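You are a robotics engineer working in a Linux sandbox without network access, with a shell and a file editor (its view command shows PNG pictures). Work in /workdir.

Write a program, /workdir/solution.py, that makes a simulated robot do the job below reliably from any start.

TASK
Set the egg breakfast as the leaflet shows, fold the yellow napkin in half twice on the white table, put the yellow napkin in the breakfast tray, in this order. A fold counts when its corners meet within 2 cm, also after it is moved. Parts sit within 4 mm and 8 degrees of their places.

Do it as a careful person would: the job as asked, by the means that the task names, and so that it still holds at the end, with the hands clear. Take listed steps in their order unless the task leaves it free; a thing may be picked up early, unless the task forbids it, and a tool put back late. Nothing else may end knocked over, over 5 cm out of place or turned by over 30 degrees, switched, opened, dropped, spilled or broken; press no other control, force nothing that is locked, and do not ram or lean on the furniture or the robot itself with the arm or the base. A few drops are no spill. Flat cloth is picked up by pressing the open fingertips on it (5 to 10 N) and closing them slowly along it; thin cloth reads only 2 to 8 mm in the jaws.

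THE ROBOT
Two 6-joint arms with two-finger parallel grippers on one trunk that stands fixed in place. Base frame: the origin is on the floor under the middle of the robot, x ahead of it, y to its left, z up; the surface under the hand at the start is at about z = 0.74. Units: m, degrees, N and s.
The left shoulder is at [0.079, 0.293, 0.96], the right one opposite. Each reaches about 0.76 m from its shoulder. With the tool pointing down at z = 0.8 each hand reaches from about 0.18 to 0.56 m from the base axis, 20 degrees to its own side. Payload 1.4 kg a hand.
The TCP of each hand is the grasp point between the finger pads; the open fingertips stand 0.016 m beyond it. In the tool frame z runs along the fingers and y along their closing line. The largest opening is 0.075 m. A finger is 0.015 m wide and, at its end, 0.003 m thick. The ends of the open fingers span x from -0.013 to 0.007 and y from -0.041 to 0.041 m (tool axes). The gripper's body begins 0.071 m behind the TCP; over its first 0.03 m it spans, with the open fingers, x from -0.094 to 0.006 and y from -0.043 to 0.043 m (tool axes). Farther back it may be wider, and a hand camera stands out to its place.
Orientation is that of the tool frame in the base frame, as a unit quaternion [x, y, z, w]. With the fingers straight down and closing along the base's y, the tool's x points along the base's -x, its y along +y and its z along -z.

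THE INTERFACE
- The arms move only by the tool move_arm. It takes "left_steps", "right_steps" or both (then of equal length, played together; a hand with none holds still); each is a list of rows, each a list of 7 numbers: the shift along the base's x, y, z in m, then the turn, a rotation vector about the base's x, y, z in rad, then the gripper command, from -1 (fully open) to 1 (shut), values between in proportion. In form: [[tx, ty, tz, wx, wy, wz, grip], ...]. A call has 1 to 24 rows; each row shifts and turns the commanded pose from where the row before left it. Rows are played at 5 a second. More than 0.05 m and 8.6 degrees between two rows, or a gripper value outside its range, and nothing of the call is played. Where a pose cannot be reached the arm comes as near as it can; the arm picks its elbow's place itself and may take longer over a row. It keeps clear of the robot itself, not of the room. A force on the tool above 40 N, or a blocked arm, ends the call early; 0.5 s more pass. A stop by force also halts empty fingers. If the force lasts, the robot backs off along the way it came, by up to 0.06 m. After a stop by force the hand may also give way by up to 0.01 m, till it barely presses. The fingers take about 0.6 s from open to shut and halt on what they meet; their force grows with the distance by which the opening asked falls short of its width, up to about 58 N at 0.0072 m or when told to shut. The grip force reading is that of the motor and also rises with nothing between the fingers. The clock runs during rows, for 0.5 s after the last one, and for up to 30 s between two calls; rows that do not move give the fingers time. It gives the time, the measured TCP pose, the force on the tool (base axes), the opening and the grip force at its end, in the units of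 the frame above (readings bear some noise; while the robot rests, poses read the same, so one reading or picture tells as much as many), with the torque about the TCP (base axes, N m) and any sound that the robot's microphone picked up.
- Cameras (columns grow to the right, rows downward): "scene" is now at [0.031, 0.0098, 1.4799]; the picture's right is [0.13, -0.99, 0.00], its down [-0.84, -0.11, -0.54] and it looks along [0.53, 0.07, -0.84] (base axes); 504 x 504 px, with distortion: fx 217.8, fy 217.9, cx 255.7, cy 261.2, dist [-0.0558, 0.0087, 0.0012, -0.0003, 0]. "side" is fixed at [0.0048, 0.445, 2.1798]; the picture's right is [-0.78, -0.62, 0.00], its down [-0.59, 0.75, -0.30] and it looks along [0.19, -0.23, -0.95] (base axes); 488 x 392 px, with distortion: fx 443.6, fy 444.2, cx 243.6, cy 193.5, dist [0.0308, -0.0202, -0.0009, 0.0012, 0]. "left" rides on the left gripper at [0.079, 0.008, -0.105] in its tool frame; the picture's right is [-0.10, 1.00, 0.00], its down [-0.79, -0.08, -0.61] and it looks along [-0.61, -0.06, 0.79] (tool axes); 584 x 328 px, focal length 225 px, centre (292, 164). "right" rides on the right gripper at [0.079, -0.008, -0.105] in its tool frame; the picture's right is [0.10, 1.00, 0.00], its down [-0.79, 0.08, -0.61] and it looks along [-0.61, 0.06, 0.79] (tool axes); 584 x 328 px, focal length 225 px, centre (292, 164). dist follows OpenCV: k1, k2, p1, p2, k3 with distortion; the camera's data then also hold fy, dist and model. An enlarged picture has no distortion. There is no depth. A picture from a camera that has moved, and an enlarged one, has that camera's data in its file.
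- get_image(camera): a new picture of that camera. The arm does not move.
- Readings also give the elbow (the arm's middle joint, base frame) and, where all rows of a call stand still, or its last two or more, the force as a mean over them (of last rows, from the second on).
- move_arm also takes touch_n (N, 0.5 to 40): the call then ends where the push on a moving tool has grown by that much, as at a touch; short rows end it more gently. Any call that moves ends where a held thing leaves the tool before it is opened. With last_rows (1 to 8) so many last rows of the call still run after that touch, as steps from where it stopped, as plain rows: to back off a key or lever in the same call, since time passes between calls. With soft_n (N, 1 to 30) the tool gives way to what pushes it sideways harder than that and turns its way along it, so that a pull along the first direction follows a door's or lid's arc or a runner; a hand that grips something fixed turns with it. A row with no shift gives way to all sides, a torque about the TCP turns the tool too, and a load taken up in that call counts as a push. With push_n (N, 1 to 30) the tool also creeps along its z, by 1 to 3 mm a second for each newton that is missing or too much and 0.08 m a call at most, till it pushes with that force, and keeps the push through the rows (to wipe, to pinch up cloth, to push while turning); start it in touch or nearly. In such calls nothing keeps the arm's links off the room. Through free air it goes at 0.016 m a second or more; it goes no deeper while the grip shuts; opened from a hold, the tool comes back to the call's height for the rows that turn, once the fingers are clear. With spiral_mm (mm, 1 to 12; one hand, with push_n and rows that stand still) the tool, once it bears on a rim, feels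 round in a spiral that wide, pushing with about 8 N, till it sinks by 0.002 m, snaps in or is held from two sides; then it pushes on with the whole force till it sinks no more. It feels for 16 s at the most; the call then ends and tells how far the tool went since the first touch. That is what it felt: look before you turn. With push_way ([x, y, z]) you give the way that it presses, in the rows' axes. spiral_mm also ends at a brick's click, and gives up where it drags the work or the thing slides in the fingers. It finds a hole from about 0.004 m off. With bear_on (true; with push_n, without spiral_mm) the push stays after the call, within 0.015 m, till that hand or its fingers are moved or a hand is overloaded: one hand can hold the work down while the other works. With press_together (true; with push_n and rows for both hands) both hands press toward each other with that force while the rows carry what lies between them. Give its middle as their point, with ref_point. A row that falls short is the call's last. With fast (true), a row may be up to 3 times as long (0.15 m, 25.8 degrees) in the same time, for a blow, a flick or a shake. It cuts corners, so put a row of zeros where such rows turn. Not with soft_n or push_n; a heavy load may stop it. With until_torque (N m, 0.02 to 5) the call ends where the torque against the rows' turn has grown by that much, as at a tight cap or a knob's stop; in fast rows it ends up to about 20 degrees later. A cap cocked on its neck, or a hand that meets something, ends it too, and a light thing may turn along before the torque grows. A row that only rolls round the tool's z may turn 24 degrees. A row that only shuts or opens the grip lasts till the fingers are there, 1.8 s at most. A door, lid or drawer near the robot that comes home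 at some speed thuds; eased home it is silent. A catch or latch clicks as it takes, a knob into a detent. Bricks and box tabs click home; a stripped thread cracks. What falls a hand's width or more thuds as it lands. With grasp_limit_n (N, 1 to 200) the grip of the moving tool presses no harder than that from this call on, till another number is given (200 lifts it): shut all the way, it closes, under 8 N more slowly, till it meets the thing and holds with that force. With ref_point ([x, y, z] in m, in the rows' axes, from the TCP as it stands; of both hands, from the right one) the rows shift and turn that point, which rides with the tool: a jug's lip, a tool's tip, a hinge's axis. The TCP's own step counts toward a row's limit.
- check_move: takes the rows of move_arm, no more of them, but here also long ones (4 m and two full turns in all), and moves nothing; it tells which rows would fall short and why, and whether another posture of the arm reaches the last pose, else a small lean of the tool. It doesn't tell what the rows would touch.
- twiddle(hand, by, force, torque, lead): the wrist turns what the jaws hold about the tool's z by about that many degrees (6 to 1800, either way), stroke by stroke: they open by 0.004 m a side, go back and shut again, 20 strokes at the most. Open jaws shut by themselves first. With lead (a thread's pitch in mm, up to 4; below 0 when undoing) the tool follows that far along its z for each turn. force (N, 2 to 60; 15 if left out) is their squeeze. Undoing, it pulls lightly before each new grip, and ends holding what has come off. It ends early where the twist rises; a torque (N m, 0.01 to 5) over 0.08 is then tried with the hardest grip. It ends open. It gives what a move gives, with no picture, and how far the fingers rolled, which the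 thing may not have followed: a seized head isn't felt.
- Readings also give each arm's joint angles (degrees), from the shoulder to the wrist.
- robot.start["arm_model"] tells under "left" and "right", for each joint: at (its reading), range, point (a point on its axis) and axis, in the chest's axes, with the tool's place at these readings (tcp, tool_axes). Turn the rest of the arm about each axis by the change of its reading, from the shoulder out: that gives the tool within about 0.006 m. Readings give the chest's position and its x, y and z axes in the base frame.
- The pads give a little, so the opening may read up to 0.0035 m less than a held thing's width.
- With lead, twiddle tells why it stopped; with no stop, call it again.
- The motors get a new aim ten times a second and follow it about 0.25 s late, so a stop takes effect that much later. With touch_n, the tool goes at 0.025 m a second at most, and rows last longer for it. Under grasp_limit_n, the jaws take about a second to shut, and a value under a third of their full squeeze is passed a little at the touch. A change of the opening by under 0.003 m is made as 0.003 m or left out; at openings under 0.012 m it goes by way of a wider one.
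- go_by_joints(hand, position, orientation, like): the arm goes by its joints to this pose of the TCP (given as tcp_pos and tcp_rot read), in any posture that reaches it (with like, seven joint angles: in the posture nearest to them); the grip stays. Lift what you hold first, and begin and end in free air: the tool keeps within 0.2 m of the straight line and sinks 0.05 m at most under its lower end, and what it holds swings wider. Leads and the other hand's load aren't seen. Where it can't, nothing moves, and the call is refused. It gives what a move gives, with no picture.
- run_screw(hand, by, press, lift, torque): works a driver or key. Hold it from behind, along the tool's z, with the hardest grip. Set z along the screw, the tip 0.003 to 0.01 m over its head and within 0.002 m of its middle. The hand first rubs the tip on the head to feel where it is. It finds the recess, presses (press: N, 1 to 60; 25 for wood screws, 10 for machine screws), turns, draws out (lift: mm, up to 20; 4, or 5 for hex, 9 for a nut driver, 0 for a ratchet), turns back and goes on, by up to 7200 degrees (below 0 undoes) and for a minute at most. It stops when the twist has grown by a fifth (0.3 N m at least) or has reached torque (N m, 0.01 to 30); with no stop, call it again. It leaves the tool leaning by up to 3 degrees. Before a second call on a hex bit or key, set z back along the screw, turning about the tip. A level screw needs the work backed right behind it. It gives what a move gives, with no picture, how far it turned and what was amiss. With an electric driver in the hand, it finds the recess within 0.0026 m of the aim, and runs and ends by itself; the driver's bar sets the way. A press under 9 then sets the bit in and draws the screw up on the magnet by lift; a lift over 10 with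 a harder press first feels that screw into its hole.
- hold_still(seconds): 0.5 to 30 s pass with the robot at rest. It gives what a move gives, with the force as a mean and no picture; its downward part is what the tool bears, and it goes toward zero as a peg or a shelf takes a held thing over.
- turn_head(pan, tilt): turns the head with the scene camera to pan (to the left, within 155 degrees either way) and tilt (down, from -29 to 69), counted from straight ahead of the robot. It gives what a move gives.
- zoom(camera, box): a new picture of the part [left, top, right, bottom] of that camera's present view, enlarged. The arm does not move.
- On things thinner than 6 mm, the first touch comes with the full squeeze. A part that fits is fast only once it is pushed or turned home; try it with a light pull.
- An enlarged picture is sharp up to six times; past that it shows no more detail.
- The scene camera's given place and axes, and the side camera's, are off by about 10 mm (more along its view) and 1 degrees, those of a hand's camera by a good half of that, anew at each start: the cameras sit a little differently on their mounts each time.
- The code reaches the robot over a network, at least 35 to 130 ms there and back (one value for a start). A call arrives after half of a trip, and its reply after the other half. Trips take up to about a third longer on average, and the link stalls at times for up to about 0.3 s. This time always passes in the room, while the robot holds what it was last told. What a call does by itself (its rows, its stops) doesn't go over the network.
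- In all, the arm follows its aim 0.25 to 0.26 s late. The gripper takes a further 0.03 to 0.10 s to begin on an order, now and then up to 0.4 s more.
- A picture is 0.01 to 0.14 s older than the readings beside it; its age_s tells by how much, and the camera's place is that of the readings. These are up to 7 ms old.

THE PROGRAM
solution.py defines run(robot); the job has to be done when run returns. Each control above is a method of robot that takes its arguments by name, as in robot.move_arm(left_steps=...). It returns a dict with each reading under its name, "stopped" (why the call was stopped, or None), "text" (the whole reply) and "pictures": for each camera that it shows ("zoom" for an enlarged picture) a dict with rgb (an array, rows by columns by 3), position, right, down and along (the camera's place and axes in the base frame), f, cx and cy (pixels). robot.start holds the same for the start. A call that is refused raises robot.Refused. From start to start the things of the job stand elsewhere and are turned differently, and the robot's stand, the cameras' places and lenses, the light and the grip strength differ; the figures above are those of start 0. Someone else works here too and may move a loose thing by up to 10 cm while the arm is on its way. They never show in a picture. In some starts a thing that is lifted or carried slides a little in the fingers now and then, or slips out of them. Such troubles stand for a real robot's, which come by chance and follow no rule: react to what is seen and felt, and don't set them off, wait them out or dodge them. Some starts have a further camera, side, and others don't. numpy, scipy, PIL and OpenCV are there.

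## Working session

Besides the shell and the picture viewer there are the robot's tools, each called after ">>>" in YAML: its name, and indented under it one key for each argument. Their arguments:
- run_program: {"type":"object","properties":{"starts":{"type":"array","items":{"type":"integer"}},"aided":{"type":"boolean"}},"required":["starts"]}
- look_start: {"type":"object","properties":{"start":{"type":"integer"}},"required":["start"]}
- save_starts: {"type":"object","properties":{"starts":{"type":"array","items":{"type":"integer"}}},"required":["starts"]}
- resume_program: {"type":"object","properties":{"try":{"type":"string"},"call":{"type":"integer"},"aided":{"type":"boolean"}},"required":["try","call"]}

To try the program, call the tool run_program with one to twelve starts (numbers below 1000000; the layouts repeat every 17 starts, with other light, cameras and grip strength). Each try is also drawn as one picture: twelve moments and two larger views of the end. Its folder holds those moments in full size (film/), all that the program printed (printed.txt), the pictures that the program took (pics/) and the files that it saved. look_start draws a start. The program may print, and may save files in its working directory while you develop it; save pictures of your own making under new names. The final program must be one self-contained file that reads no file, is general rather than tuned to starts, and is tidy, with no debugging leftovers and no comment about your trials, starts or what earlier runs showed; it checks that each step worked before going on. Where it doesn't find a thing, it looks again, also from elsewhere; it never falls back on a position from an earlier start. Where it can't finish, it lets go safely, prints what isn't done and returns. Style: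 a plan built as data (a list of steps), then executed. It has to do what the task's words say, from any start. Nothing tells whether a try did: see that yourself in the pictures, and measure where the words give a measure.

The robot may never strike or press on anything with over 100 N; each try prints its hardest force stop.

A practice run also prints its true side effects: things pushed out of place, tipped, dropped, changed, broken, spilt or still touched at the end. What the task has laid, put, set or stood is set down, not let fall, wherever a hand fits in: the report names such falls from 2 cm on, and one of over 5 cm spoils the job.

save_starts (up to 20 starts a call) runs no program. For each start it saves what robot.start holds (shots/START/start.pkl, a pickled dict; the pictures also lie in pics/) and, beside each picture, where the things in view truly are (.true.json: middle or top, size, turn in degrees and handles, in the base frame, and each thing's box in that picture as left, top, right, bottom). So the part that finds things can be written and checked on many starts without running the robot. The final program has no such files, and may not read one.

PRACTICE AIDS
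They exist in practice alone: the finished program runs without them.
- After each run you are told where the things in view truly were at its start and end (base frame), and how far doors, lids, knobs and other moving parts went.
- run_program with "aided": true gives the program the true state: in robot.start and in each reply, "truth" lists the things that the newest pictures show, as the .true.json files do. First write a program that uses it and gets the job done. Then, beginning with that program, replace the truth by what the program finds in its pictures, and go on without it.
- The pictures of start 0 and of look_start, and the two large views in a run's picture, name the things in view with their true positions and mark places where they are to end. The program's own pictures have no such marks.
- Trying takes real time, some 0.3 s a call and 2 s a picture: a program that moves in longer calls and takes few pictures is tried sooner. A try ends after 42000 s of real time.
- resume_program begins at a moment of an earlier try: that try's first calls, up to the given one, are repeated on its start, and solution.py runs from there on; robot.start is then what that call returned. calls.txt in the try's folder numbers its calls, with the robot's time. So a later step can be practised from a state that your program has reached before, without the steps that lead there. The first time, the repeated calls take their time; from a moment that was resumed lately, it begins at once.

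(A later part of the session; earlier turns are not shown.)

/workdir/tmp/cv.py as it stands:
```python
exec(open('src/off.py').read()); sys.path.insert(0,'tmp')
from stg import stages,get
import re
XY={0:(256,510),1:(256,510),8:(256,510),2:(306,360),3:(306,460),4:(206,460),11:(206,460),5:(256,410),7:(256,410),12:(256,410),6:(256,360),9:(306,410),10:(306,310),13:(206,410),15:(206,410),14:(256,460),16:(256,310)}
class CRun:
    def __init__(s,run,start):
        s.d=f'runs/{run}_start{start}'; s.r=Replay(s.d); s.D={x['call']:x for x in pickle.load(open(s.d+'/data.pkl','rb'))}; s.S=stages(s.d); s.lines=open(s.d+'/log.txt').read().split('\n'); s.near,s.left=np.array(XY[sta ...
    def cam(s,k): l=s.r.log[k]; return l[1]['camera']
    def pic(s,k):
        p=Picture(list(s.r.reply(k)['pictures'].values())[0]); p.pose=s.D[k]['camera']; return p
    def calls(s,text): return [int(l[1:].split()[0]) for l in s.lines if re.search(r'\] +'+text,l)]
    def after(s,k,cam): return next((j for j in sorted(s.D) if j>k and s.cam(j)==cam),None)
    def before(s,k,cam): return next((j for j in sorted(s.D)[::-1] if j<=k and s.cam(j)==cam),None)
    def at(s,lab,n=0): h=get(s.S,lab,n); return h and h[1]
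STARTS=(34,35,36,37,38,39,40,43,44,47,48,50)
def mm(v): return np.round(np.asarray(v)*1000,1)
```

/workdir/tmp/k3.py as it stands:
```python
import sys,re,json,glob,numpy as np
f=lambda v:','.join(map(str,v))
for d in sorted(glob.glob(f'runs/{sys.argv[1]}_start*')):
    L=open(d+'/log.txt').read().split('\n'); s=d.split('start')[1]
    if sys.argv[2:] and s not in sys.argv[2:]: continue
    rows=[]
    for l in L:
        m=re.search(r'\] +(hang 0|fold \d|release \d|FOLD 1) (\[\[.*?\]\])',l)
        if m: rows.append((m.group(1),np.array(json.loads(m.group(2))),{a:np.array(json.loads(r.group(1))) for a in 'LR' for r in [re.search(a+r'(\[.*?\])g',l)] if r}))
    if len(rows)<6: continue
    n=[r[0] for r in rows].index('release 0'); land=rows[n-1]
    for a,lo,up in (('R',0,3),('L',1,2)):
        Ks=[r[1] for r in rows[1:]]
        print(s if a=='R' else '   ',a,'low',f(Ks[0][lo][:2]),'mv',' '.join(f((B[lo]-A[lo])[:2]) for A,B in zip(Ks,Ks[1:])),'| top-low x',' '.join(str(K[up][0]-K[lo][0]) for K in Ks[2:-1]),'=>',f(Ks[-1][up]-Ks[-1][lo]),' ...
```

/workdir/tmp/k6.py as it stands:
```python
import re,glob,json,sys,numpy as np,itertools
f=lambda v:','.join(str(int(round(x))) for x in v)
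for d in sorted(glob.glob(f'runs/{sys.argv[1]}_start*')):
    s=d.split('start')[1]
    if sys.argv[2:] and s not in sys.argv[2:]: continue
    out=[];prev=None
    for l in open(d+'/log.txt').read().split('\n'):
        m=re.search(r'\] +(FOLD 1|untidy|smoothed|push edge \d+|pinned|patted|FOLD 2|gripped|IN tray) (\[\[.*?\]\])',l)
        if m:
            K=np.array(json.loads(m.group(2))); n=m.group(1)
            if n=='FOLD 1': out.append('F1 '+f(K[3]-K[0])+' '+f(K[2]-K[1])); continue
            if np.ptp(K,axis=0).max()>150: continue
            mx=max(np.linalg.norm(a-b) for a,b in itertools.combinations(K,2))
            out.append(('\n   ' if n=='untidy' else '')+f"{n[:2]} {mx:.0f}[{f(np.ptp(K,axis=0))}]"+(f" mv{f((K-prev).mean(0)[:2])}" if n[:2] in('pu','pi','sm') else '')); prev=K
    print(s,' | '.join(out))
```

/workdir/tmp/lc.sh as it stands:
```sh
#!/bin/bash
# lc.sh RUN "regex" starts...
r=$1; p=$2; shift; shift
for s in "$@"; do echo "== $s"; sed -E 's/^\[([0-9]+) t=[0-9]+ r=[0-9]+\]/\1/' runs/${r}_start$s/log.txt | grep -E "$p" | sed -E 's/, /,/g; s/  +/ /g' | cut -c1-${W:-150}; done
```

View /workdir/tmp/m.png

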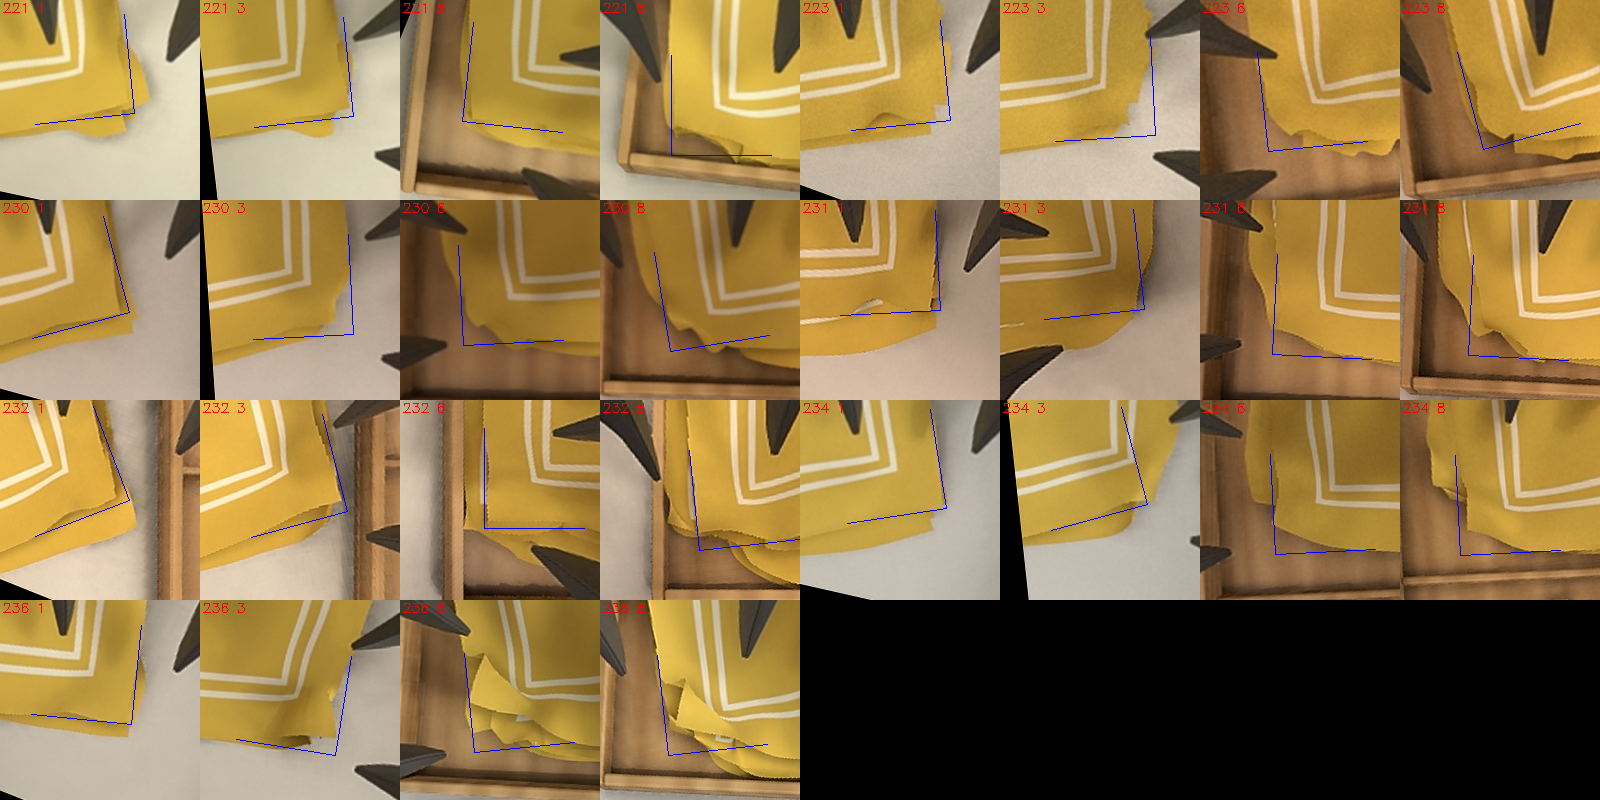

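```bash
cd /workdir; cat tmp/k11.py; python3 tmp/k11.py untidy 033 034; python3 tmp/k11.py smoothed 034; python3 tmp/k6.py 034; python3 tmp/k3.py 034; python3 tmp/k10.py 034
```

```text
import sys,re,json,glob,numpy as np,itertools
from scipy.optimize import minimize
A=[];N=[]
for run in sys.argv[2:]:
  for d in sorted(glob.glob(f'runs/{run}_start*')):
    l=next((l for l in open(d+'/log.txt') if re.search(r'\] +'+sys.argv[1]+r' \[\[',l)),None)
    if l: A.append(json.loads(re.search(r'\[\[.*?\]\]',l).group())); N.append(d[-3:])
A=np.array(A,float); A-=A[:,:1]
def sp(K): return np.linalg.norm(K[:,:,None]-K[:,None],axis=3).max((1,2))
def mod(x,z=1): K=A.copy(); K[:,1:3,:2]+=x[:2]; K[:,3,:2]+=x[2:4]; K[:,2,:2]+=x[4:6]; K[:,:,2]*=z; return K
print('mean',A.mean(0).round(1).tolist(),'sd',A.std(0).round(1).tolist())
print('now ',np.sort(sp(A)).round().astype(int).tolist())
r=minimize(lambda x:(np.minimum(sp(mod(x)),28)**3).mean(),np.zeros(6),method='Powell'); print(r.x.round(1))
s=sp(mod(r.x)); print('best',np.sort(s).round().astype(int).tolist(),[n for n,v in zip(N,s) if v>19]); print('flat',np.sort(sp(mod(r.x,0))).round().astype(int).tolist())
mean [[0.0, 0.0, 0.0], [3.0, 1.0, 12.1], [2.7, -0.4, 8.9], [-3.4, 1.9, 2.0]] sd [[0.0, 0.0, 0.0], [8.3, 8.7, 6.2], [9.4, 9.9, 7.1], [8.9, 8.2, 2.9]]
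now  [7, 7, 12, 13, 15, 15, 15, 17, 18, 18, 18, 19, 20, 21, 21, 22, 23, 23, 23, 25, 31, 37, 39, 39]
[ 1.  -2.   4.6 -1.3 -2.3  1.6]
best [5, 10, 10, 12, 13, 14, 14, 16, 17, 17, 17, 18, 18, 19, 20, 21, 21, 22, 23, 24, 30, 33, 36, 39] ['204', '205', '206', '210', '214', '217', '218', '221', '230', '232', '237']
flat [4, 5, 8, 10, 11, 12, 12, 12, 13, 13, 14, 14, 15, 15, 15, 18, 18, 18, 19, 20, 21, 33, 33, 37]
mean [[0.0, 0.0, 0.0], [3.5, 4.2, 6.5], [5.0, 0.8, 4.2], [-4.0, 1.4, 0.9]] sd [[0.0, 0.0, 0.0], [8.5, 4.6, 4.8], [8.4, 6.7, 4.9], [8.0, 4.6, 1.7]]
now  [6, 6, 12, 14, 18, 18, 20, 20, 20, 23, 27, 34]
[-1.7 -6.8  7.9 -0.8 -1.6  4.6]
best [7, 12, 13, 13, 15, 15, 16, 19, 20, 20, 21, 23] ['230', '232', '236', '237']
flat [7, 11, 12, 12, 12, 14, 15, 15, 17, 19, 19, 22]
221 F1 -12,14,10 -2,2,2 | 
   un 21[15,10,21] | sm 20[15,12,13] mv-2,-2 | pi 17[14,7,10] mv0,4 | pi 21[17,2,15] mv-2,-1 | pi 9[3,6,7] mv-6,-1 | pa 9[4,6,7] | FO 9[4,6,7] | gr 6[6,4,3] | 
   un 10[5,6,8] | sm 9[6,7,6] mv0,-1 | pi 10[5,7,7] mv-8,4 | pi 13[5,8,10] mv-6,3 | pi 16[5,9,14] mv1,8 | pa 9[7,8,6] | IN 9[7,8,6]
223 F1 9,5,1 7,-3,1 | 
   un 20[17,17,3] | sm 20[18,17,2] mv0,0 | pi 17[17,11,3] mv-2,2 | pi 19[15,11,1] mv-2,-3 | pi 18[8,17,3] mv-6,2 | pa 19[6,18,1] | FO 19[6,18,1] | gr 18[17,6,7] | 
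   un 18[15,10,4] | sm 19[15,11,3] mv-2,-2 | pi 21[15,15,8] mv-10,-1 | pi 21[14,15,9] mv-9,-4 | pi 16[14,10,7] mv-5,2 | pa 16[15,10,6] | IN 16[15,10,6]
225 F1 -6,4,7 -2,-2,0 | 
   un 7[5,2,5] | sm 6[5,2,3] mv0,0 | pi 9[1,9,2] mv-1,3 | pi 7[2,6,4] mv-2,-4 | pi 12[7,6,8] mv-6,0 | pa 12[7,9,7] | FO 12[7,9,7] | gr 12[6,10,6] | 
   un 10[8,6,10] | sm 12[9,10,8] mv-6,4 | pi 13[9,10,3] mv-4,0 | pi 14[10,10,4] mv-9,2 | pi 13[9,11,5] mv-3,2 | pa 15[10,12,4] | IN 15[10,12,4]
226 F1 3,6,6 -3,-4,2 | 
   un 7[4,3,7] | sm 6[5,4,1] mv-1,1 | pi 9[7,7,6] mv2,-2 | pi 12[10,8,7] mv-3,-2 | pi 14[5,10,13] mv-3,0 | pa 13[7,11,10] | FO 13[7,11,10] | gr 14[13,9,6] | 
   un 14[13,4,10] | sm 14[13,4,10] mv-1,0 | pi 13[11,7,8] mv-2,-1 | pi 12[10,9,5] mv-1,-2 | pi 15[14,8,9] mv-2,-3 | pa 14[14,8,4] | IN 14[14,8,4]
227 F1 -5,2,0 3,-9,1 | 
   un 15[4,13,11] | sm 14[5,13,4] mv0,0 | pi 9[7,8,1] mv-4,2 | pi 8[8,2,1] mv0,4 | pi 15[7,13,3] mv0,1 | pa 19[13,14,3] | FO 19[13,14,3] | gr 25[8,22,10] | 
   un 13[10,9,5] | sm 14[10,11,2] mv0,0 | pi 12[5,11,4] mv3,-2 | pi 11[2,11,6] mv-5,-2 | pi 8[4,5,6] mv-3,2 | pa 10[7,6,5] | IN 10[7,6,5]
230 F1 2,1,2 6,2,0 | 
   un 23[10,13,20] | sm 20[9,13,15] mv0,0 | pi 15[9,3,14] mv-2,2 | pi 11[10,7,4] mv2,8 | pi 10[8,7,6] mv-7,3 | pa 11[9,9,3] | FO 11[9,9,3] | gr 12[10,9,5] | 
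   un 14[9,9,11] | sm 12[10,10,3] mv-2,0 | pi 15[10,12,8] mv-4,-2 | pi 18[10,13,9] mv-7,0 | pi 11[11,5,4] mv0,4 | pa 18[18,7,4] | IN 18[18,7,4]
231 F1 -1,9,5 4,1,1 | 
   un 18[15,5,10] | sm 18[16,6,8] mv0,0 | pi 24[24,3,5] mv0,0 | pi 20[20,9,8] mv0,-6 | pi 20[20,9,8] mv-12,-4 | pa 20[20,7,7] | FO 20[20,7,7] | gr 19[10,17,5] | 
   un 22[12,21,10] | sm 21[11,20,6] mv-2,-1 | pi 22[12,19,12] mv-6,-2 | pi 22[11,19,11] mv-8,-2 | pi 19[9,18,9] mv-3,-3 | pa 20[10,18,7] | IN 20[10,18,7]
232 F1 10,-1,10 3,4,5 | 
   un 31[11,18,26] | sm 27[15,16,15] mv-2,-2 | pi 20[15,5,13] mv-2,-4 | pi 20[15,7,13] mv-2,-4 | pi 20[15,7,13] mv0,0 | pa 18[16,9,8] | FO 18[16,9,8] | gr 16[10,15,5] | 
   un 16[6,14,11] | sm 17[7,16,11] mv-6,2 | pi 17[8,17,7] mv-6,-1 | pi 22[9,18,14] mv-2,0 | pi 22[9,18,14] mv0,0 | pa 21[12,18,9] | IN 21[12,18,9]
234 F1 -6,6,14 -2,-4,5 | 
   un 17[15,8,7] | sm 18[16,9,3] mv-1,0 | pi 18[16,8,1] mv-2,4 | pi 19[17,13,1] mv-1,5 | pi 20[17,13,1] mv-4,4 | pa 20[17,15,1] | FO 20[17,15,1] | gr 21[18,15,9] | 
   un 20[12,15,14] | sm 20[12,16,10] mv-1,0 | pi 20[10,18,4] mv-4,0 | pi 24[19,18,2] mv-6,-1 | pi 21[18,15,2] mv-2,4 | pa 20[17,15,2] | IN 20[17,15,2]
235 F1 -5,12,11 -2,-2,3 | 
   un 12[9,8,8] | sm 12[8,9,6] mv0,0 | pi 8[8,5,2] mv0,-3 | pi 8[7,7,4] mv-1,-3 | pi 13[12,6,4] mv-9,3 | pa 16[13,10,3] | FO 16[13,10,3] | gr 19[7,18,6] | 
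   un 15[3,14,5]
236 F1 -13,8,-3 4,-1,1 | 
   un 23[22,10,6] | sm 23[22,10,6] mv-1,0 | pi 29[24,4,22] mv2,1 | pi 28[26,6,20] mv0,0 | pi 27[26,6,11] mv-11,-1 | pa 27[26,2,7] | FO 27[26,2,7] | gr 26[17,21,4] | 
   un 25[17,21,17] | sm 24[17,21,15] mv-1,-1 | pi 21[6,21,10] mv-1,-1 | pi 23[8,22,8] mv-5,0 | pi 18[8,15,7] mv-4,2 | pa 17[7,16,2] | IN 17[7,16,2]
237 F1 -14,10,14 -14,-2,0 | 
   un 39[35,15,24] | sm 34[31,11,8] mv-2,-2 | pi 36[35,6,6] mv-2,-1 | pi 33[31,7,7] mv-1,-4 | pi 25[24,8,4] mv-8,-6 | pa 24[23,9,3] | FO 24[23,9,3] | gr 15[10,14,6]
221 R low 439,131 mv 9,-7 -10,-6 0,0 2,-1 -1,2 0,0 0,0 | top-low x 29 5 4 -12 -12 => -12,14,10 | top-hand -21,-17,16 hz 22
    L low 399,482 mv 13,-8 12,-4 1,0 0,0 1,2 -1,-1 0,0 | top-low x 24 23 18 17 -2 => -2,2,2 | top-hand -19,21,9 hz 18
223 R low 384,-10 mv -8,-2 -1,0 0,0 0,-1 0,1 0,0 0,0 | top-low x 19 13 14 9 9 => 9,5,1 | top-hand -14,-33,0 hz 21
    L low 382,347 mv 10,-4 4,-1 0,0 1,1 0,1 1,0 0,0 | top-low x 29 20 14 14 7 => 7,-3,1 | top-hand -15,20,7 hz 14
225 R low 409,88 mv -3,-1 2,1 1,-1 0,0 -1,3 0,0 0,0 | top-low x 18 9 16 -7 -6 => -6,4,7 | top-hand -7,-34,10 hz 24
    L low 384,446 mv 8,-3 -3,1 0,0 3,0 1,2 0,0 0,0 | top-low x 38 17 11 11 -2 => -2,-2,0 | top-hand -15,18,8 hz 14
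226 R low 393,32 mv -3,-5 0,-1 0,0 0,0 -2,2 0,0 0,0 | top-low x 34 24 23 2 3 => 3,6,6 | top-hand -2,-37,6 hz 22
    L low 384,389 mv 14,-6 0,-1 0,0 0,0 1,2 1,0 0,0 | top-low x 35 17 12 11 -3 => -3,-4,2 | top-hand -15,21,9 hz 12
227 R low 404,-11 mv -7,-10 12,-2 0,0 0,0 -1,2 0,0 0,0 | top-low x 14 14 11 -4 -5 => -5,2,0 | top-hand -12,-38,-2 hz 22
    L low 402,337 mv 14,-13 -3,2 0,1 0,0 0,0 0,2 0,0 | top-low x 35 17 13 13 3 => 3,-9,1 | top-hand -14,14,5 hz 12
230 R low 404,37 mv -4,1 -4,0 0,0 0,-1 0,1 0,0 0,0 | top-low x 30 20 17 2 2 => 2,1,2 | top-hand -8,-31,6 hz 23
    L low 391,394 mv 1,-1 3,-1 1,0 0,0 0,1 0,0 0,0 | top-low x 30 19 15 15 6 => 6,2,0 | top-hand -17,19,9 hz 12
231 R low 387,-64 mv -6,-4 0,-2 0,0 0,0 -1,3 0,0 0,0 | top-low x 21 13 11 -2 -1 => -1,9,5 | top-hand -12,-36,2 hz 20
    L low 387,295 mv 15,-5 -1,-2 0,0 1,0 0,1 0,2 0,0 | top-low x 28 14 8 8 4 => 4,1,1 | top-hand -19,16,10 hz 12
232 R low 418,99 mv -4,-4 -4,-1 0,-1 2,0 -1,-1 0,0 0,0 | top-low x 21 18 14 10 10 => 10,-1,10 | top-hand -10,-40,8 hz 24
    L low 388,429 mv 12,3 8,-1 1,0 -1,0 0,0 1,1 0,0 | top-low x 25 18 14 14 3 => 3,4,5 | top-hand -18,17,11 hz 13
234 R low 421,37 mv -4,-7 0,0 0,0 0,0 1,0 0,0 0,0 | top-low x 28 23 20 -6 -6 => -6,6,14 | top-hand -1,-26,15 hz 23
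    L low 401,392 mv 4,-9 0,-2 0,0 0,0 1,0 0,0 0,0 | top-low x 28 17 15 14 -2 => -2,-4,5 | top-hand -18,20,9 hz 14
235 R low 398,88 mv -5,-2 15,-2 2,-4 1,-1 -3,3 0,0 0,0 | top-low x 20 29 23 -8 -5 => -5,12,11 | top-hand 0,-35,5 hz 25
    L low 381,447 mv 10,-4 -14,-4 -1,-2 2,0 1,2 0,0 0,0 | top-low x 41 20 15 15 -2 => -2,-2,3 | top-hand -19,17,8 hz 14
236 R low 396,37 mv 1,-5 0,-1 0,-1 2,-2 -2,2 0,0 0,0 | top-low x 22 6 3 -13 -13 => -13,8,-3 | top-hand -21,-36,0 hz 23
    L low 397,384 mv 15,-3 4,-1 0,0 1,1 0,2 0,0 0,0 | top-low x 28 17 13 13 4 => 4,-1,1 | top-hand -16,13,8 hz 14
237 R low 388,-73 mv -6,-5 -2,-2 0,0 0,0 0,0 0,0 0,0 | top-low x 18 2 1 -15 -14 => -14,10,14 | top-hand -21,-26,-12 hz 24
    L low 381,286 mv 17,-6 2,-2 0,0 0,0 0,1 0,0 0,0 | top-low x 31 12 7 7 -14 => -14,-2,0 | top-hand -12,22,8 hz 13
221 jut-true 5 0 | hold 27 | sight err 1,-1 e1 -9,8,10 | L-lowoutline 42,16 | K1-L -26,-10,8 K2-L -35,-11,7 | after: K1 15,8,18 K2 12,-2,21 lowmv 1,-3
223 jut-true 0 -2 | hold 27 | sight err -1,-4 e1 8,8,5 | L-lowoutline 34,5 | K1-L -27,-5,4 K2-L -20,-4,2 | after: K1 8,-2,0 K2 17,-9,0 lowmv 0,-1
225 jut-true 4 0 | hold 26 | sight err -3,-3 e1 -5,1,9 | L-lowoutline 33,17 | K1-L -25,-11,8 K2-L -32,-6,3 | after: K1 5,2,5 K2 4,2,1 lowmv 2,-2
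226 jut-true 5 -3 | hold 27 | sight err 1,-6 e1 4,2,6 | L-lowoutline 33,12 | K1-L -30,-5,10 K2-L -35,0,8 | after: K1 0,2,7 K2 0,-1,5 lowmv 0,1
227 jut-true 4 -1 | hold 27 | sight err -3,-5 e1 -1,-1,1 | L-lowoutline 31,16 | K1-L -29,-8,8 K2-L -33,3,-2 | after: K1 1,6,11 K2 4,13,7 lowmv -10,-7
230 jut-true 2 3 | hold 26 | sight err 0,-6 e1 10,-3,2 | L-lowoutline 30,19 | K1-L -25,-12,9 K2-L -24,-11,8 | after: K1 7,13,20 K2 8,7,3 lowmv 3,-11
231 jut-true 3 -1 | hold 28 | sight err 0,-5 e1 -1,3,9 | L-lowoutline 35,10 | K1-L -28,-1,3 K2-L -26,-2,3 | after: K1 8,3,7 K2 15,-2,10 lowmv 0,-1
232 jut-true 2 2 | hold 27 | sight err 4,5 e1 -5,0,5 | L-lowoutline 39,19 | K1-L -29,-4,6 K2-L -29,-5,9 | after: K1 9,15,26 K2 11,18,21 lowmv 3,-16
234 jut-true 5 -2 | hold 28 | sight err -1,-4 e1 -7,6,14 | L-lowoutline 39,8 | K1-L -23,-10,7 K2-L -30,-6,3 | after: K1 12,-5,7 K2 15,-8,6 lowmv 0,0
235 jut-true 9 1 | hold 27 | sight err 2,-3 e1 -2,6,10 | L-lowoutline 35,19 | K1-L -28,-16,11 K2-L -35,-15,8 | after: K1 9,-1,8 K2 6,-4,2 lowmv -4,0
236 jut-true 7 0 | hold 25 | sight err 2,-3 e1 -16,6,-3 | L-lowoutline 35,10 | K1-L -32,-4,4 K2-L -36,-2,1 | after: K1 6,10,7 K2 6,5,5 lowmv -5,-3
237 jut-true 2 -2 | hold 26 | sight err -2,-7 e1 -14,3,11 | L-lowoutline 42,7 | K1-L -6,-3,4 K2-L -26,2,3 | after: K1 35,11,15 K2 19,15,24 lowmv 2,-13
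```

```bash
cd /workdir; cat tmp/k9.py; python3 tmp/k9.py 034;  python3 tmp/k9.py 033; cat tmp/ov.py
```

```text
import sys,re,json,glob,numpy as np
f=lambda v:','.join('%d'%round(x) for x in np.ravel(v))
for run in sys.argv[1:]:
  A=[]
  for d in sorted(glob.glob(f'runs/{run}_start*')):
    L=open(d+'/log.txt').read().split('\n'); s=d.split('start')[1]; S={}
    for l in L:
        m=re.search(r'\] +(both|hang 0|fold \d|release \d|FOLD 1) (\[\[.*?\]\])',l)
        if m: S[m.group(1)]=(np.array(json.loads(m.group(2))),{a:np.array(json.loads(r.group(1))) for a in 'LR' for r in [re.search(a+r'(\[.*?\])g',l)] if r})
    if 'FOLD 1' not in S: continue
    g=lambda p:next((re.sub(r'.*\] '+p,'',l).replace(' ','') for l in L if re.search(r'\] '+p,l)),'')
    K,H=S['hang 0']; E=S['FOLD 1'][0]; land=S[max(k for k in S if k.startswith('fold'))]
    hem=[re.sub(r'.*hem err','',l).replace(' ','') for l in L if 'hem err' in l][-1]
    sg=[re.sub(r'.*err','',l).replace(' ','') for l in L if re.search('sight (left|right)',l)][2:4]
    print(s,'hang R',f(H['R'][2]-K[0,2]),'L',f(H['L'][2]-K[1,2]),'K3-R',f(K[3]-H['R']),'K2-L',f(K[2]-H['L']),'| w',f(np.linalg.norm(land[0][1]-land[0][0])),f(np.linalg.norm(E[2]-E[3])),'| hand-low',f((land[1]['R']-land[0][0])[:2]),f((land[1]['L']-land[0][1])[:2]),'sightLR',*sg,'| e',f(E[3]-E[0]),f(E[2]-E[1]),'|',g('insets'),hem)
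221 hang R 307 L 326 K3-R -30,-15,6 K2-L -22,8,18 | w 353 340 | hand-low 25,28 37,-14 sightLR [-1,-4] [4,3] | e -12,14,10 -2,2,2 | [19,25]tail34skew-5 [5,-5][2,-2]
223 hang R 333 L 329 K3-R -19,-28,-6 K2-L -18,11,14 | w 357 349 | hand-low 28,34 29,-21 sightLR [-1,-5] [5,4] | e 9,5,1 7,-3,1 | [18,29]tail30skew0 [1,-6][2,-3]
225 hang R 327 L 328 K3-R -19,-31,-8 K2-L -21,5,15 | w 357 350 | hand-low 23,36 26,-19 sightLR [-3,-4] [2,3] | e -6,4,7 -2,-2,0 | [19,30]tail32skew-7 [4,-4][4,8]
226 hang R 331 L 326 K3-R -12,-36,-4 K2-L -21,11,16 | w 356 346 | hand-low 25,37 27,-23 sightLR [0,-6] [2,6] | e 3,6,6 -3,-4,2 | [19,30]tail30skew-3 [7,-6][4,-4]
227 hang R 331 L 327 K3-R -13,-40,0 K2-L -22,5,17 | w 350 339 | hand-low 23,34 27,-18 sightLR [-1,-4] [-1,2] | e -5,2,0 3,-9,1 | [16,32]tail31skew-2 [4,-4][3,-4]
230 hang R 326 L 327 K3-R -17,-27,-9 K2-L -21,8,17 | w 355 356 | hand-low 25,31 32,-17 sightLR [-1,-1] [3,5] | e 2,1,2 6,2,0 | [20,28]tail34skew-3 [2,-3][2,-1]
231 hang R 330 L 330 K3-R -21,-38,-5 K2-L -17,9,16 | w 359 351 | hand-low 23,37 27,-20 sightLR [0,-4] [0,0] | e -1,9,5 4,1,1 | [19,33]tail32skew-3 [2,-5][3,-4]
232 hang R 325 L 323 K3-R -15,-34,-9 K2-L -21,3,20 | w 338 345 | hand-low 24,35 32,-15 sightLR [-1,0] [3,6] | e 10,-1,10 3,4,5 | [22,31]tail31skew-7 [3,-1][-2,12]
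234 hang R 329 L 328 K3-R -12,-34,-1 K2-L -21,8,16 | w 351 341 | hand-low 21,32 33,-21 sightLR [1,-4] [0,3] | e -6,6,14 -2,-4,5 | [20,31]tail33skew-5 [0,-5][0,1]
235 hang R 332 L 325 K3-R -4,-30,5 K2-L -23,3,20 | w 360 344 | hand-low 23,41 34,-16 sightLR [2,-3] [3,4] | e -5,12,11 -2,-2,3 | [18,33]tail33skew-3 [-2,-5][2,0]
236 hang R 331 L 328 K3-R -23,-35,-6 K2-L -18,5,12 | w 354 346 | hand-low 24,37 29,-14 sightLR [0,-3] [1,6] | e -13,8,-3 4,-1,1 | [15,30]tail31skew-9 [5,-4][5,-2]
237 hang R 332 L 333 K3-R -23,-34,-6 K2-L -11,16,15 | w 359 348 | hand-low 22,36 19,-23 sightLR [-3,-5] [0,0] | e -14,10,14 -14,-2,0 | [22,36]tail27skew0 [6,-7][5,-4]
204 hang R 313 L 326 K3-R -30,-18,-1 K2-L -22,-3,14 | w 306 332 | hand-low 34,-10 32,-5 sightLR [0,-5] [15,-45] | e -2,-19,15 5,6,8 | [8,26]tail33skew-4 [-1,-4][-9,-49]
205 hang R 324 L 325 K3-R -24,-12,-12 K2-L -22,6,19 | w 356 346 | hand-low 25,34 35,-17 sightLR [0,-4] [6,11] | e -2,15,0 7,5,0 | [20,25]tail34skew-5 [-5,-5][-1,-8]
206 hang R 348 L 331 K3-R -14,-30,-11 K2-L -19,16,15 | w 359 348 | hand-low 30,33 28,-27 sightLR [-2,-7] [8,4] | e 28,4,20 -4,-8,7 | [21,28]tail33skew-1 [-1,-9][2,-7]
207 hang R 333 L 323 K3-R -24,-33,-5 K2-L -24,13,19 | w 346 348 | hand-low 21,41 31,-20 sightLR [0,-3] [-1,7] | e -4,3,0 4,4,7 | [21,33]tail32skew-2 [3,-4][5,-3]
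208 hang R 330 L 327 K3-R -15,-30,-6 K2-L -20,6,16 | w 358 343 | hand-low 29,32 26,-18 sightLR [-3,-2] [5,2] | e -13,10,12 -5,-6,8 | [20,27]tail32skew-8 [0,-3][2,-2]
209 hang R 335 L 330 K3-R -26,-32,-3 K2-L -20,6,13 | w 359 349 | hand-low 23,38 26,-15 sightLR [-3,-5] [1,7] | e -14,8,0 -11,-3,5 | [13,32]tail29skew-1 [3,-7][2,-2]
210 hang R 333 L 328 K3-R -10,-36,2 K2-L -20,11,17 | w 359 349 | hand-low 23,37 28,-24 sightLR [-2,-4] [3,2] | e 3,3,1 6,-5,1 | [21,35]tail32skew-3 [1,-6][2,-5]
213 hang R 328 L 326 K3-R -6,-34,5 K2-L -20,8,18 | w 357 347 | hand-low 23,37 34,-16 sightLR [2,-1] [0,5] | e 5,5,8 1,-5,1 | [19,34]tail33skew-3 [5,-1][4,0]
214 hang R 326 L 332 K3-R -19,-39,-16 K2-L -16,13,15 | w 353 347 | hand-low 22,43 33,-18 sightLR [1,-2] [-2,9] | e -17,10,0 7,1,2 | [20,35]tail31skew-4 [1,-3][1,-4]
217 hang R 332 L 329 K3-R -7,-32,2 K2-L -21,15,16 | w 355 349 | hand-low 19,36 33,-26 sightLR [2,-7] [-3,6] | e 0,6,1 -2,-1,2 | [22,34]tail33skew-9 [-2,-7][-1,-4]
218 hang R 331 L 324 K3-R -10,-30,-2 K2-L -23,7,20 | w 359 350 | hand-low 24,36 34,-19 sightLR [3,-3] [1,3] | e 1,6,1 -2,-3,6 | [20,31]tail31skew-3 [-4,-6][-1,-3]
220 hang R 328 L 331 K3-R -15,-41,-4 K2-L -19,11,16 | w 360 345 | hand-low 20,45 25,-24 sightLR [0,-5] [-5,5] | e 1,6,1 -6,-7,3 | [20,36]tail30skew-1 [3,-7][5,-3]
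# python3 tmp/ov.py RUN half scale cols start:label[+L|+R|<L]:corner ...   crop round a true corner, with true corners drawn
exec(open('tmp/cv.py').read())
run,half,scale,cols=sys.argv[1],int(sys.argv[2]),float(sys.argv[3]),int(sys.argv[4]); ims=[]; R={}
for spec in sys.argv[5:]:
  ss,labs,i=spec.split(':')
  for s in ss.split(','):
   for lab in labs.split(','):
    r=R.setdefault(s,None) or CRun(run,int(s)); R[s]=r
    m=re.match(r'([^+<]+)(?:([+<])([LRS]))?$',lab); name,way,hand=m.groups(); hit=r.calls(re.escape(name)+r' \[\[') or r.calls(re.escape(name))
    im=np.zeros((int(2*half*scale),)*2+(3,),np.uint8)
    if hit:
        k=hit[0]
        if hand: k=(r.after if way=='+' else r.before)(k,dict(L='left',R='right',S='scene')[hand])
        if k in r.D:
            p=r.pic(k); K=r.D[k]['K']; px=p.project(K); c=px[[int(j) for j in i]].mean(0)
            M=np.array([[scale,0,(half-c[0])*scale],[0,scale,(half-c[1])*scale]]); im=cv2.warpAffine(p.rgb[...,::-1].copy(),M,im.shape[:2],flags=cv2.INTER_CUBIC)
            for j,q in enumerate(px):
                q=tuple(int(v) for v in M@np.r_[q,1]); cv2.circle(im,q,3,[(0,0,255),(255,0,0),(0,160,0),(255,0,255)][j],1); cv2.putText(im,str(j),(q[0]+4,q[1]-3),0,.4,[(0,0,255),(255,0,0),(0,160,0),(255,0,255)][j],1)
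    cv2.putText(im,f'{s} {lab}',(2,12),0,.45,(0,0,255),1); ims.append(im)
while len(ims)%cols: ims.append(0*ims[0])
cv2.imwrite('tmp/m.png',np.vstack([np.hstack(ims[i:i+cols]) for i in range(0,len(ims),cols)]))
```

```bash
cd /workdir; python3 tmp/ov.py 034 80 1.25 8 "221,223,225,226,227,230,231,232,234,235,236,237:fold 2+R,fold 3+R,fold 4+R,FOLD 1:03"
```

```text
(no output)
```

View /workdir/tmp/m.png

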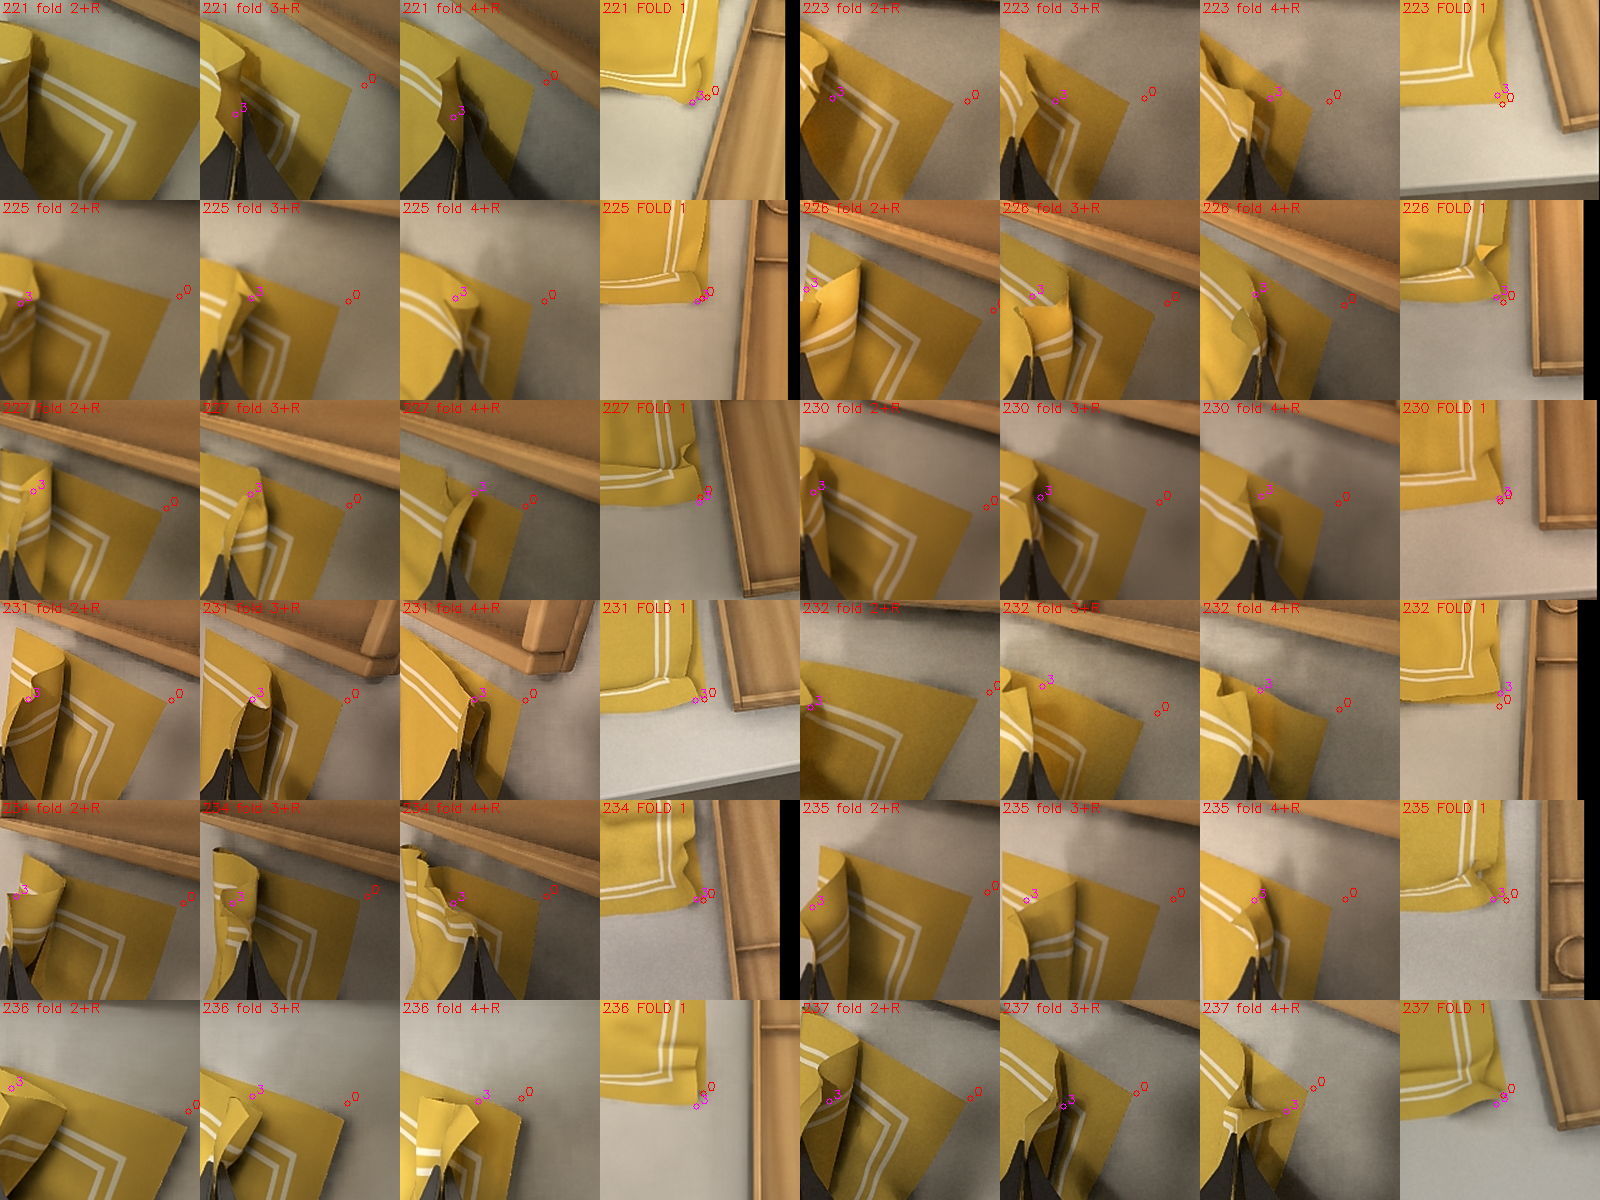

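```bash
cd /workdir; W=170 tmp/lc.sh 034 "fold again|untidy|sight left" 230 232 | cut -c1-190; python3 tmp/ov.py 034 70 1.4 8 "221,227,230,232,237,226:fold again 2+L,fold again 3+L,fold again 3,untidy<L:01"
```

```text
== 230
72 sight left moved [1,1] err [0,-1]
78 sight left moved [1,1] err [-1,-1]
119 fold again 0 [[399,84,0],[400,144,131],[400,144,130],[407,82,2]] [[1,60,131],[1,60,130],[8,-2,2]] max 144 L[427,152,120]g1.6
121 sight left moved [2,-7] err [1,-6]
123 fold again 1 [[399,84,0],[404,107,80],[404,108,79],[409,81,2]] [[5,23,80],[5,24,79],[10,-3,2]] max 83 L[430,118,72]g1.7
125 sight left moved [0,-1] err [0,-7]
127 fold again 2 [[401,80,0],[404,92,45],[404,92,44],[411,77,2]] [[3,12,45],[3,12,44],[10,-3,2]] max 47 L[430,103,38]g1.7
129 sight left moved [1,-3] err [0,-6]
131 fold again 3 [[405,69,0],[406,84,25],[407,85,24],[415,67,4]] [[1,15,25],[2,16,24],[10,-2,4]] max 29 L[431,96,16]g1.7
135 fold again 4 [[404,69,0],[411,79,20],[412,73,3],[414,66,1]] [[7,10,20],[8,4,3],[10,-3,1]] max 23 L[412,46,75]g11.8
141 sight left moved [-4,2] err [-1,-5]
142 untidy [[404,69,0],[411,79,20],[412,73,3],[414,66,1]] [[7,10,20],[8,4,3],[10,-3,1]] max 23 L[431,86,57]g0.0
148 sight left moved [-1,0] err [-2,-4]
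157 sight left moved [-5,4] err [-5,-5]
165 sight left moved [0,3] err [-10,-6]
173 sight left moved [-1,1] err [-2,-7]
228 untidy [[418,-41,6],[409,-43,17],[414,-50,14],[412,-43,13]] [[-9,-2,11],[-4,-9,8],[-6,-2,7]] max 14 R[421,-61,68]g0.0
== 232
81 sight left moved [5,0] err [0,0]
87 sight left moved [1,0] err [-1,0]
128 fold again 0 [[424,104,0],[421,178,125],[421,176,127],[425,111,5]] [[-3,74,125],[-3,72,127],[1,7,5]] max 146 L[450,187,119]g1.6
130 sight left moved [4,-22] err [0,5]
132 fold again 1 [[430,87,0],[424,129,73],[424,128,74],[429,94,4]] [[-6,42,73],[-6,41,74],[-1,7,4]] max 85 L[454,140,71]g1.6
134 sight left moved [7,-18] err [1,4]
136 fold again 2 [[433,66,0],[432,99,39],[431,97,39],[431,72,7]] [[-1,33,39],[-2,31,39],[-2,6,7]] max 51 L[461,110,37]g1.6
138 sight left moved [3,-21] err [1,4]
140 fold again 3 [[434,64,0],[435,109,125],[434,107,127],[429,64,5]] [[1,45,125],[0,43,127],[-5,0,5]] max 134 L[464,118,120]g1.6
142 sight left moved [-4,5] err [-2,1]
144 fold again 4 [[434,64,0],[432,86,73],[431,84,74],[429,64,5]] [[-2,22,73],[-3,20,74],[-5,0,5]] max 77 L[461,96,71]g1.6
146 sight left moved [4,2] err [2,2]
148 fold again 5 [[434,64,0],[435,75,39],[435,73,39],[429,64,5]] [[1,11,39],[1,9,39],[-5,0,5]] max 41 L[465,86,37]g1.6
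150 sight left moved [2,3] err [4,5]
152 fold again 6 [[432,64,0],[439,79,22],[439,78,25],[436,64,1]] [[7,15,22],[7,14,25],[4,0,1]] max 29 L[468,83,16]g1.6
156 fold again 7 [[433,56,0],[441,63,26],[443,66,21],[432,48,0]] [[8,7,26],[10,10,21],[-1,-8,0]] max 31 L[452,33,77]g11.7
161 sight left moved [-1,0] err [-4,1]
162 untidy [[433,56,0],[441,63,26],[443,66,21],[432,48,0]] [[8,7,26],[10,10,21],[-1,-8,0]] max 31 L[455,65,59]g0.0
168 sight left moved [-2,-2] err [-2,1]
178 sight left moved [-2,4] err [-1,1]
188 sight left moved [-7,-6] err [-6,-3]
197 sight left moved [4,6] err [-2,2]
248 sight left moved [13,7] err [0,5]
249 untidy [[288,20,28],[286,11,30],[282,10,32],[285,24,39]] [[-2,-9,2],[-6,-10,4],[-3,4,11]] max 16 L[295,2,64]g0.0
255 sight left moved [-17,-3] err [-12,0]
263 sight left moved [0,-1] err [-8,-2]
271 sight left moved [2,11] err [-2,8]
279 sight left moved [-1,-11] err [-3,-3]
```

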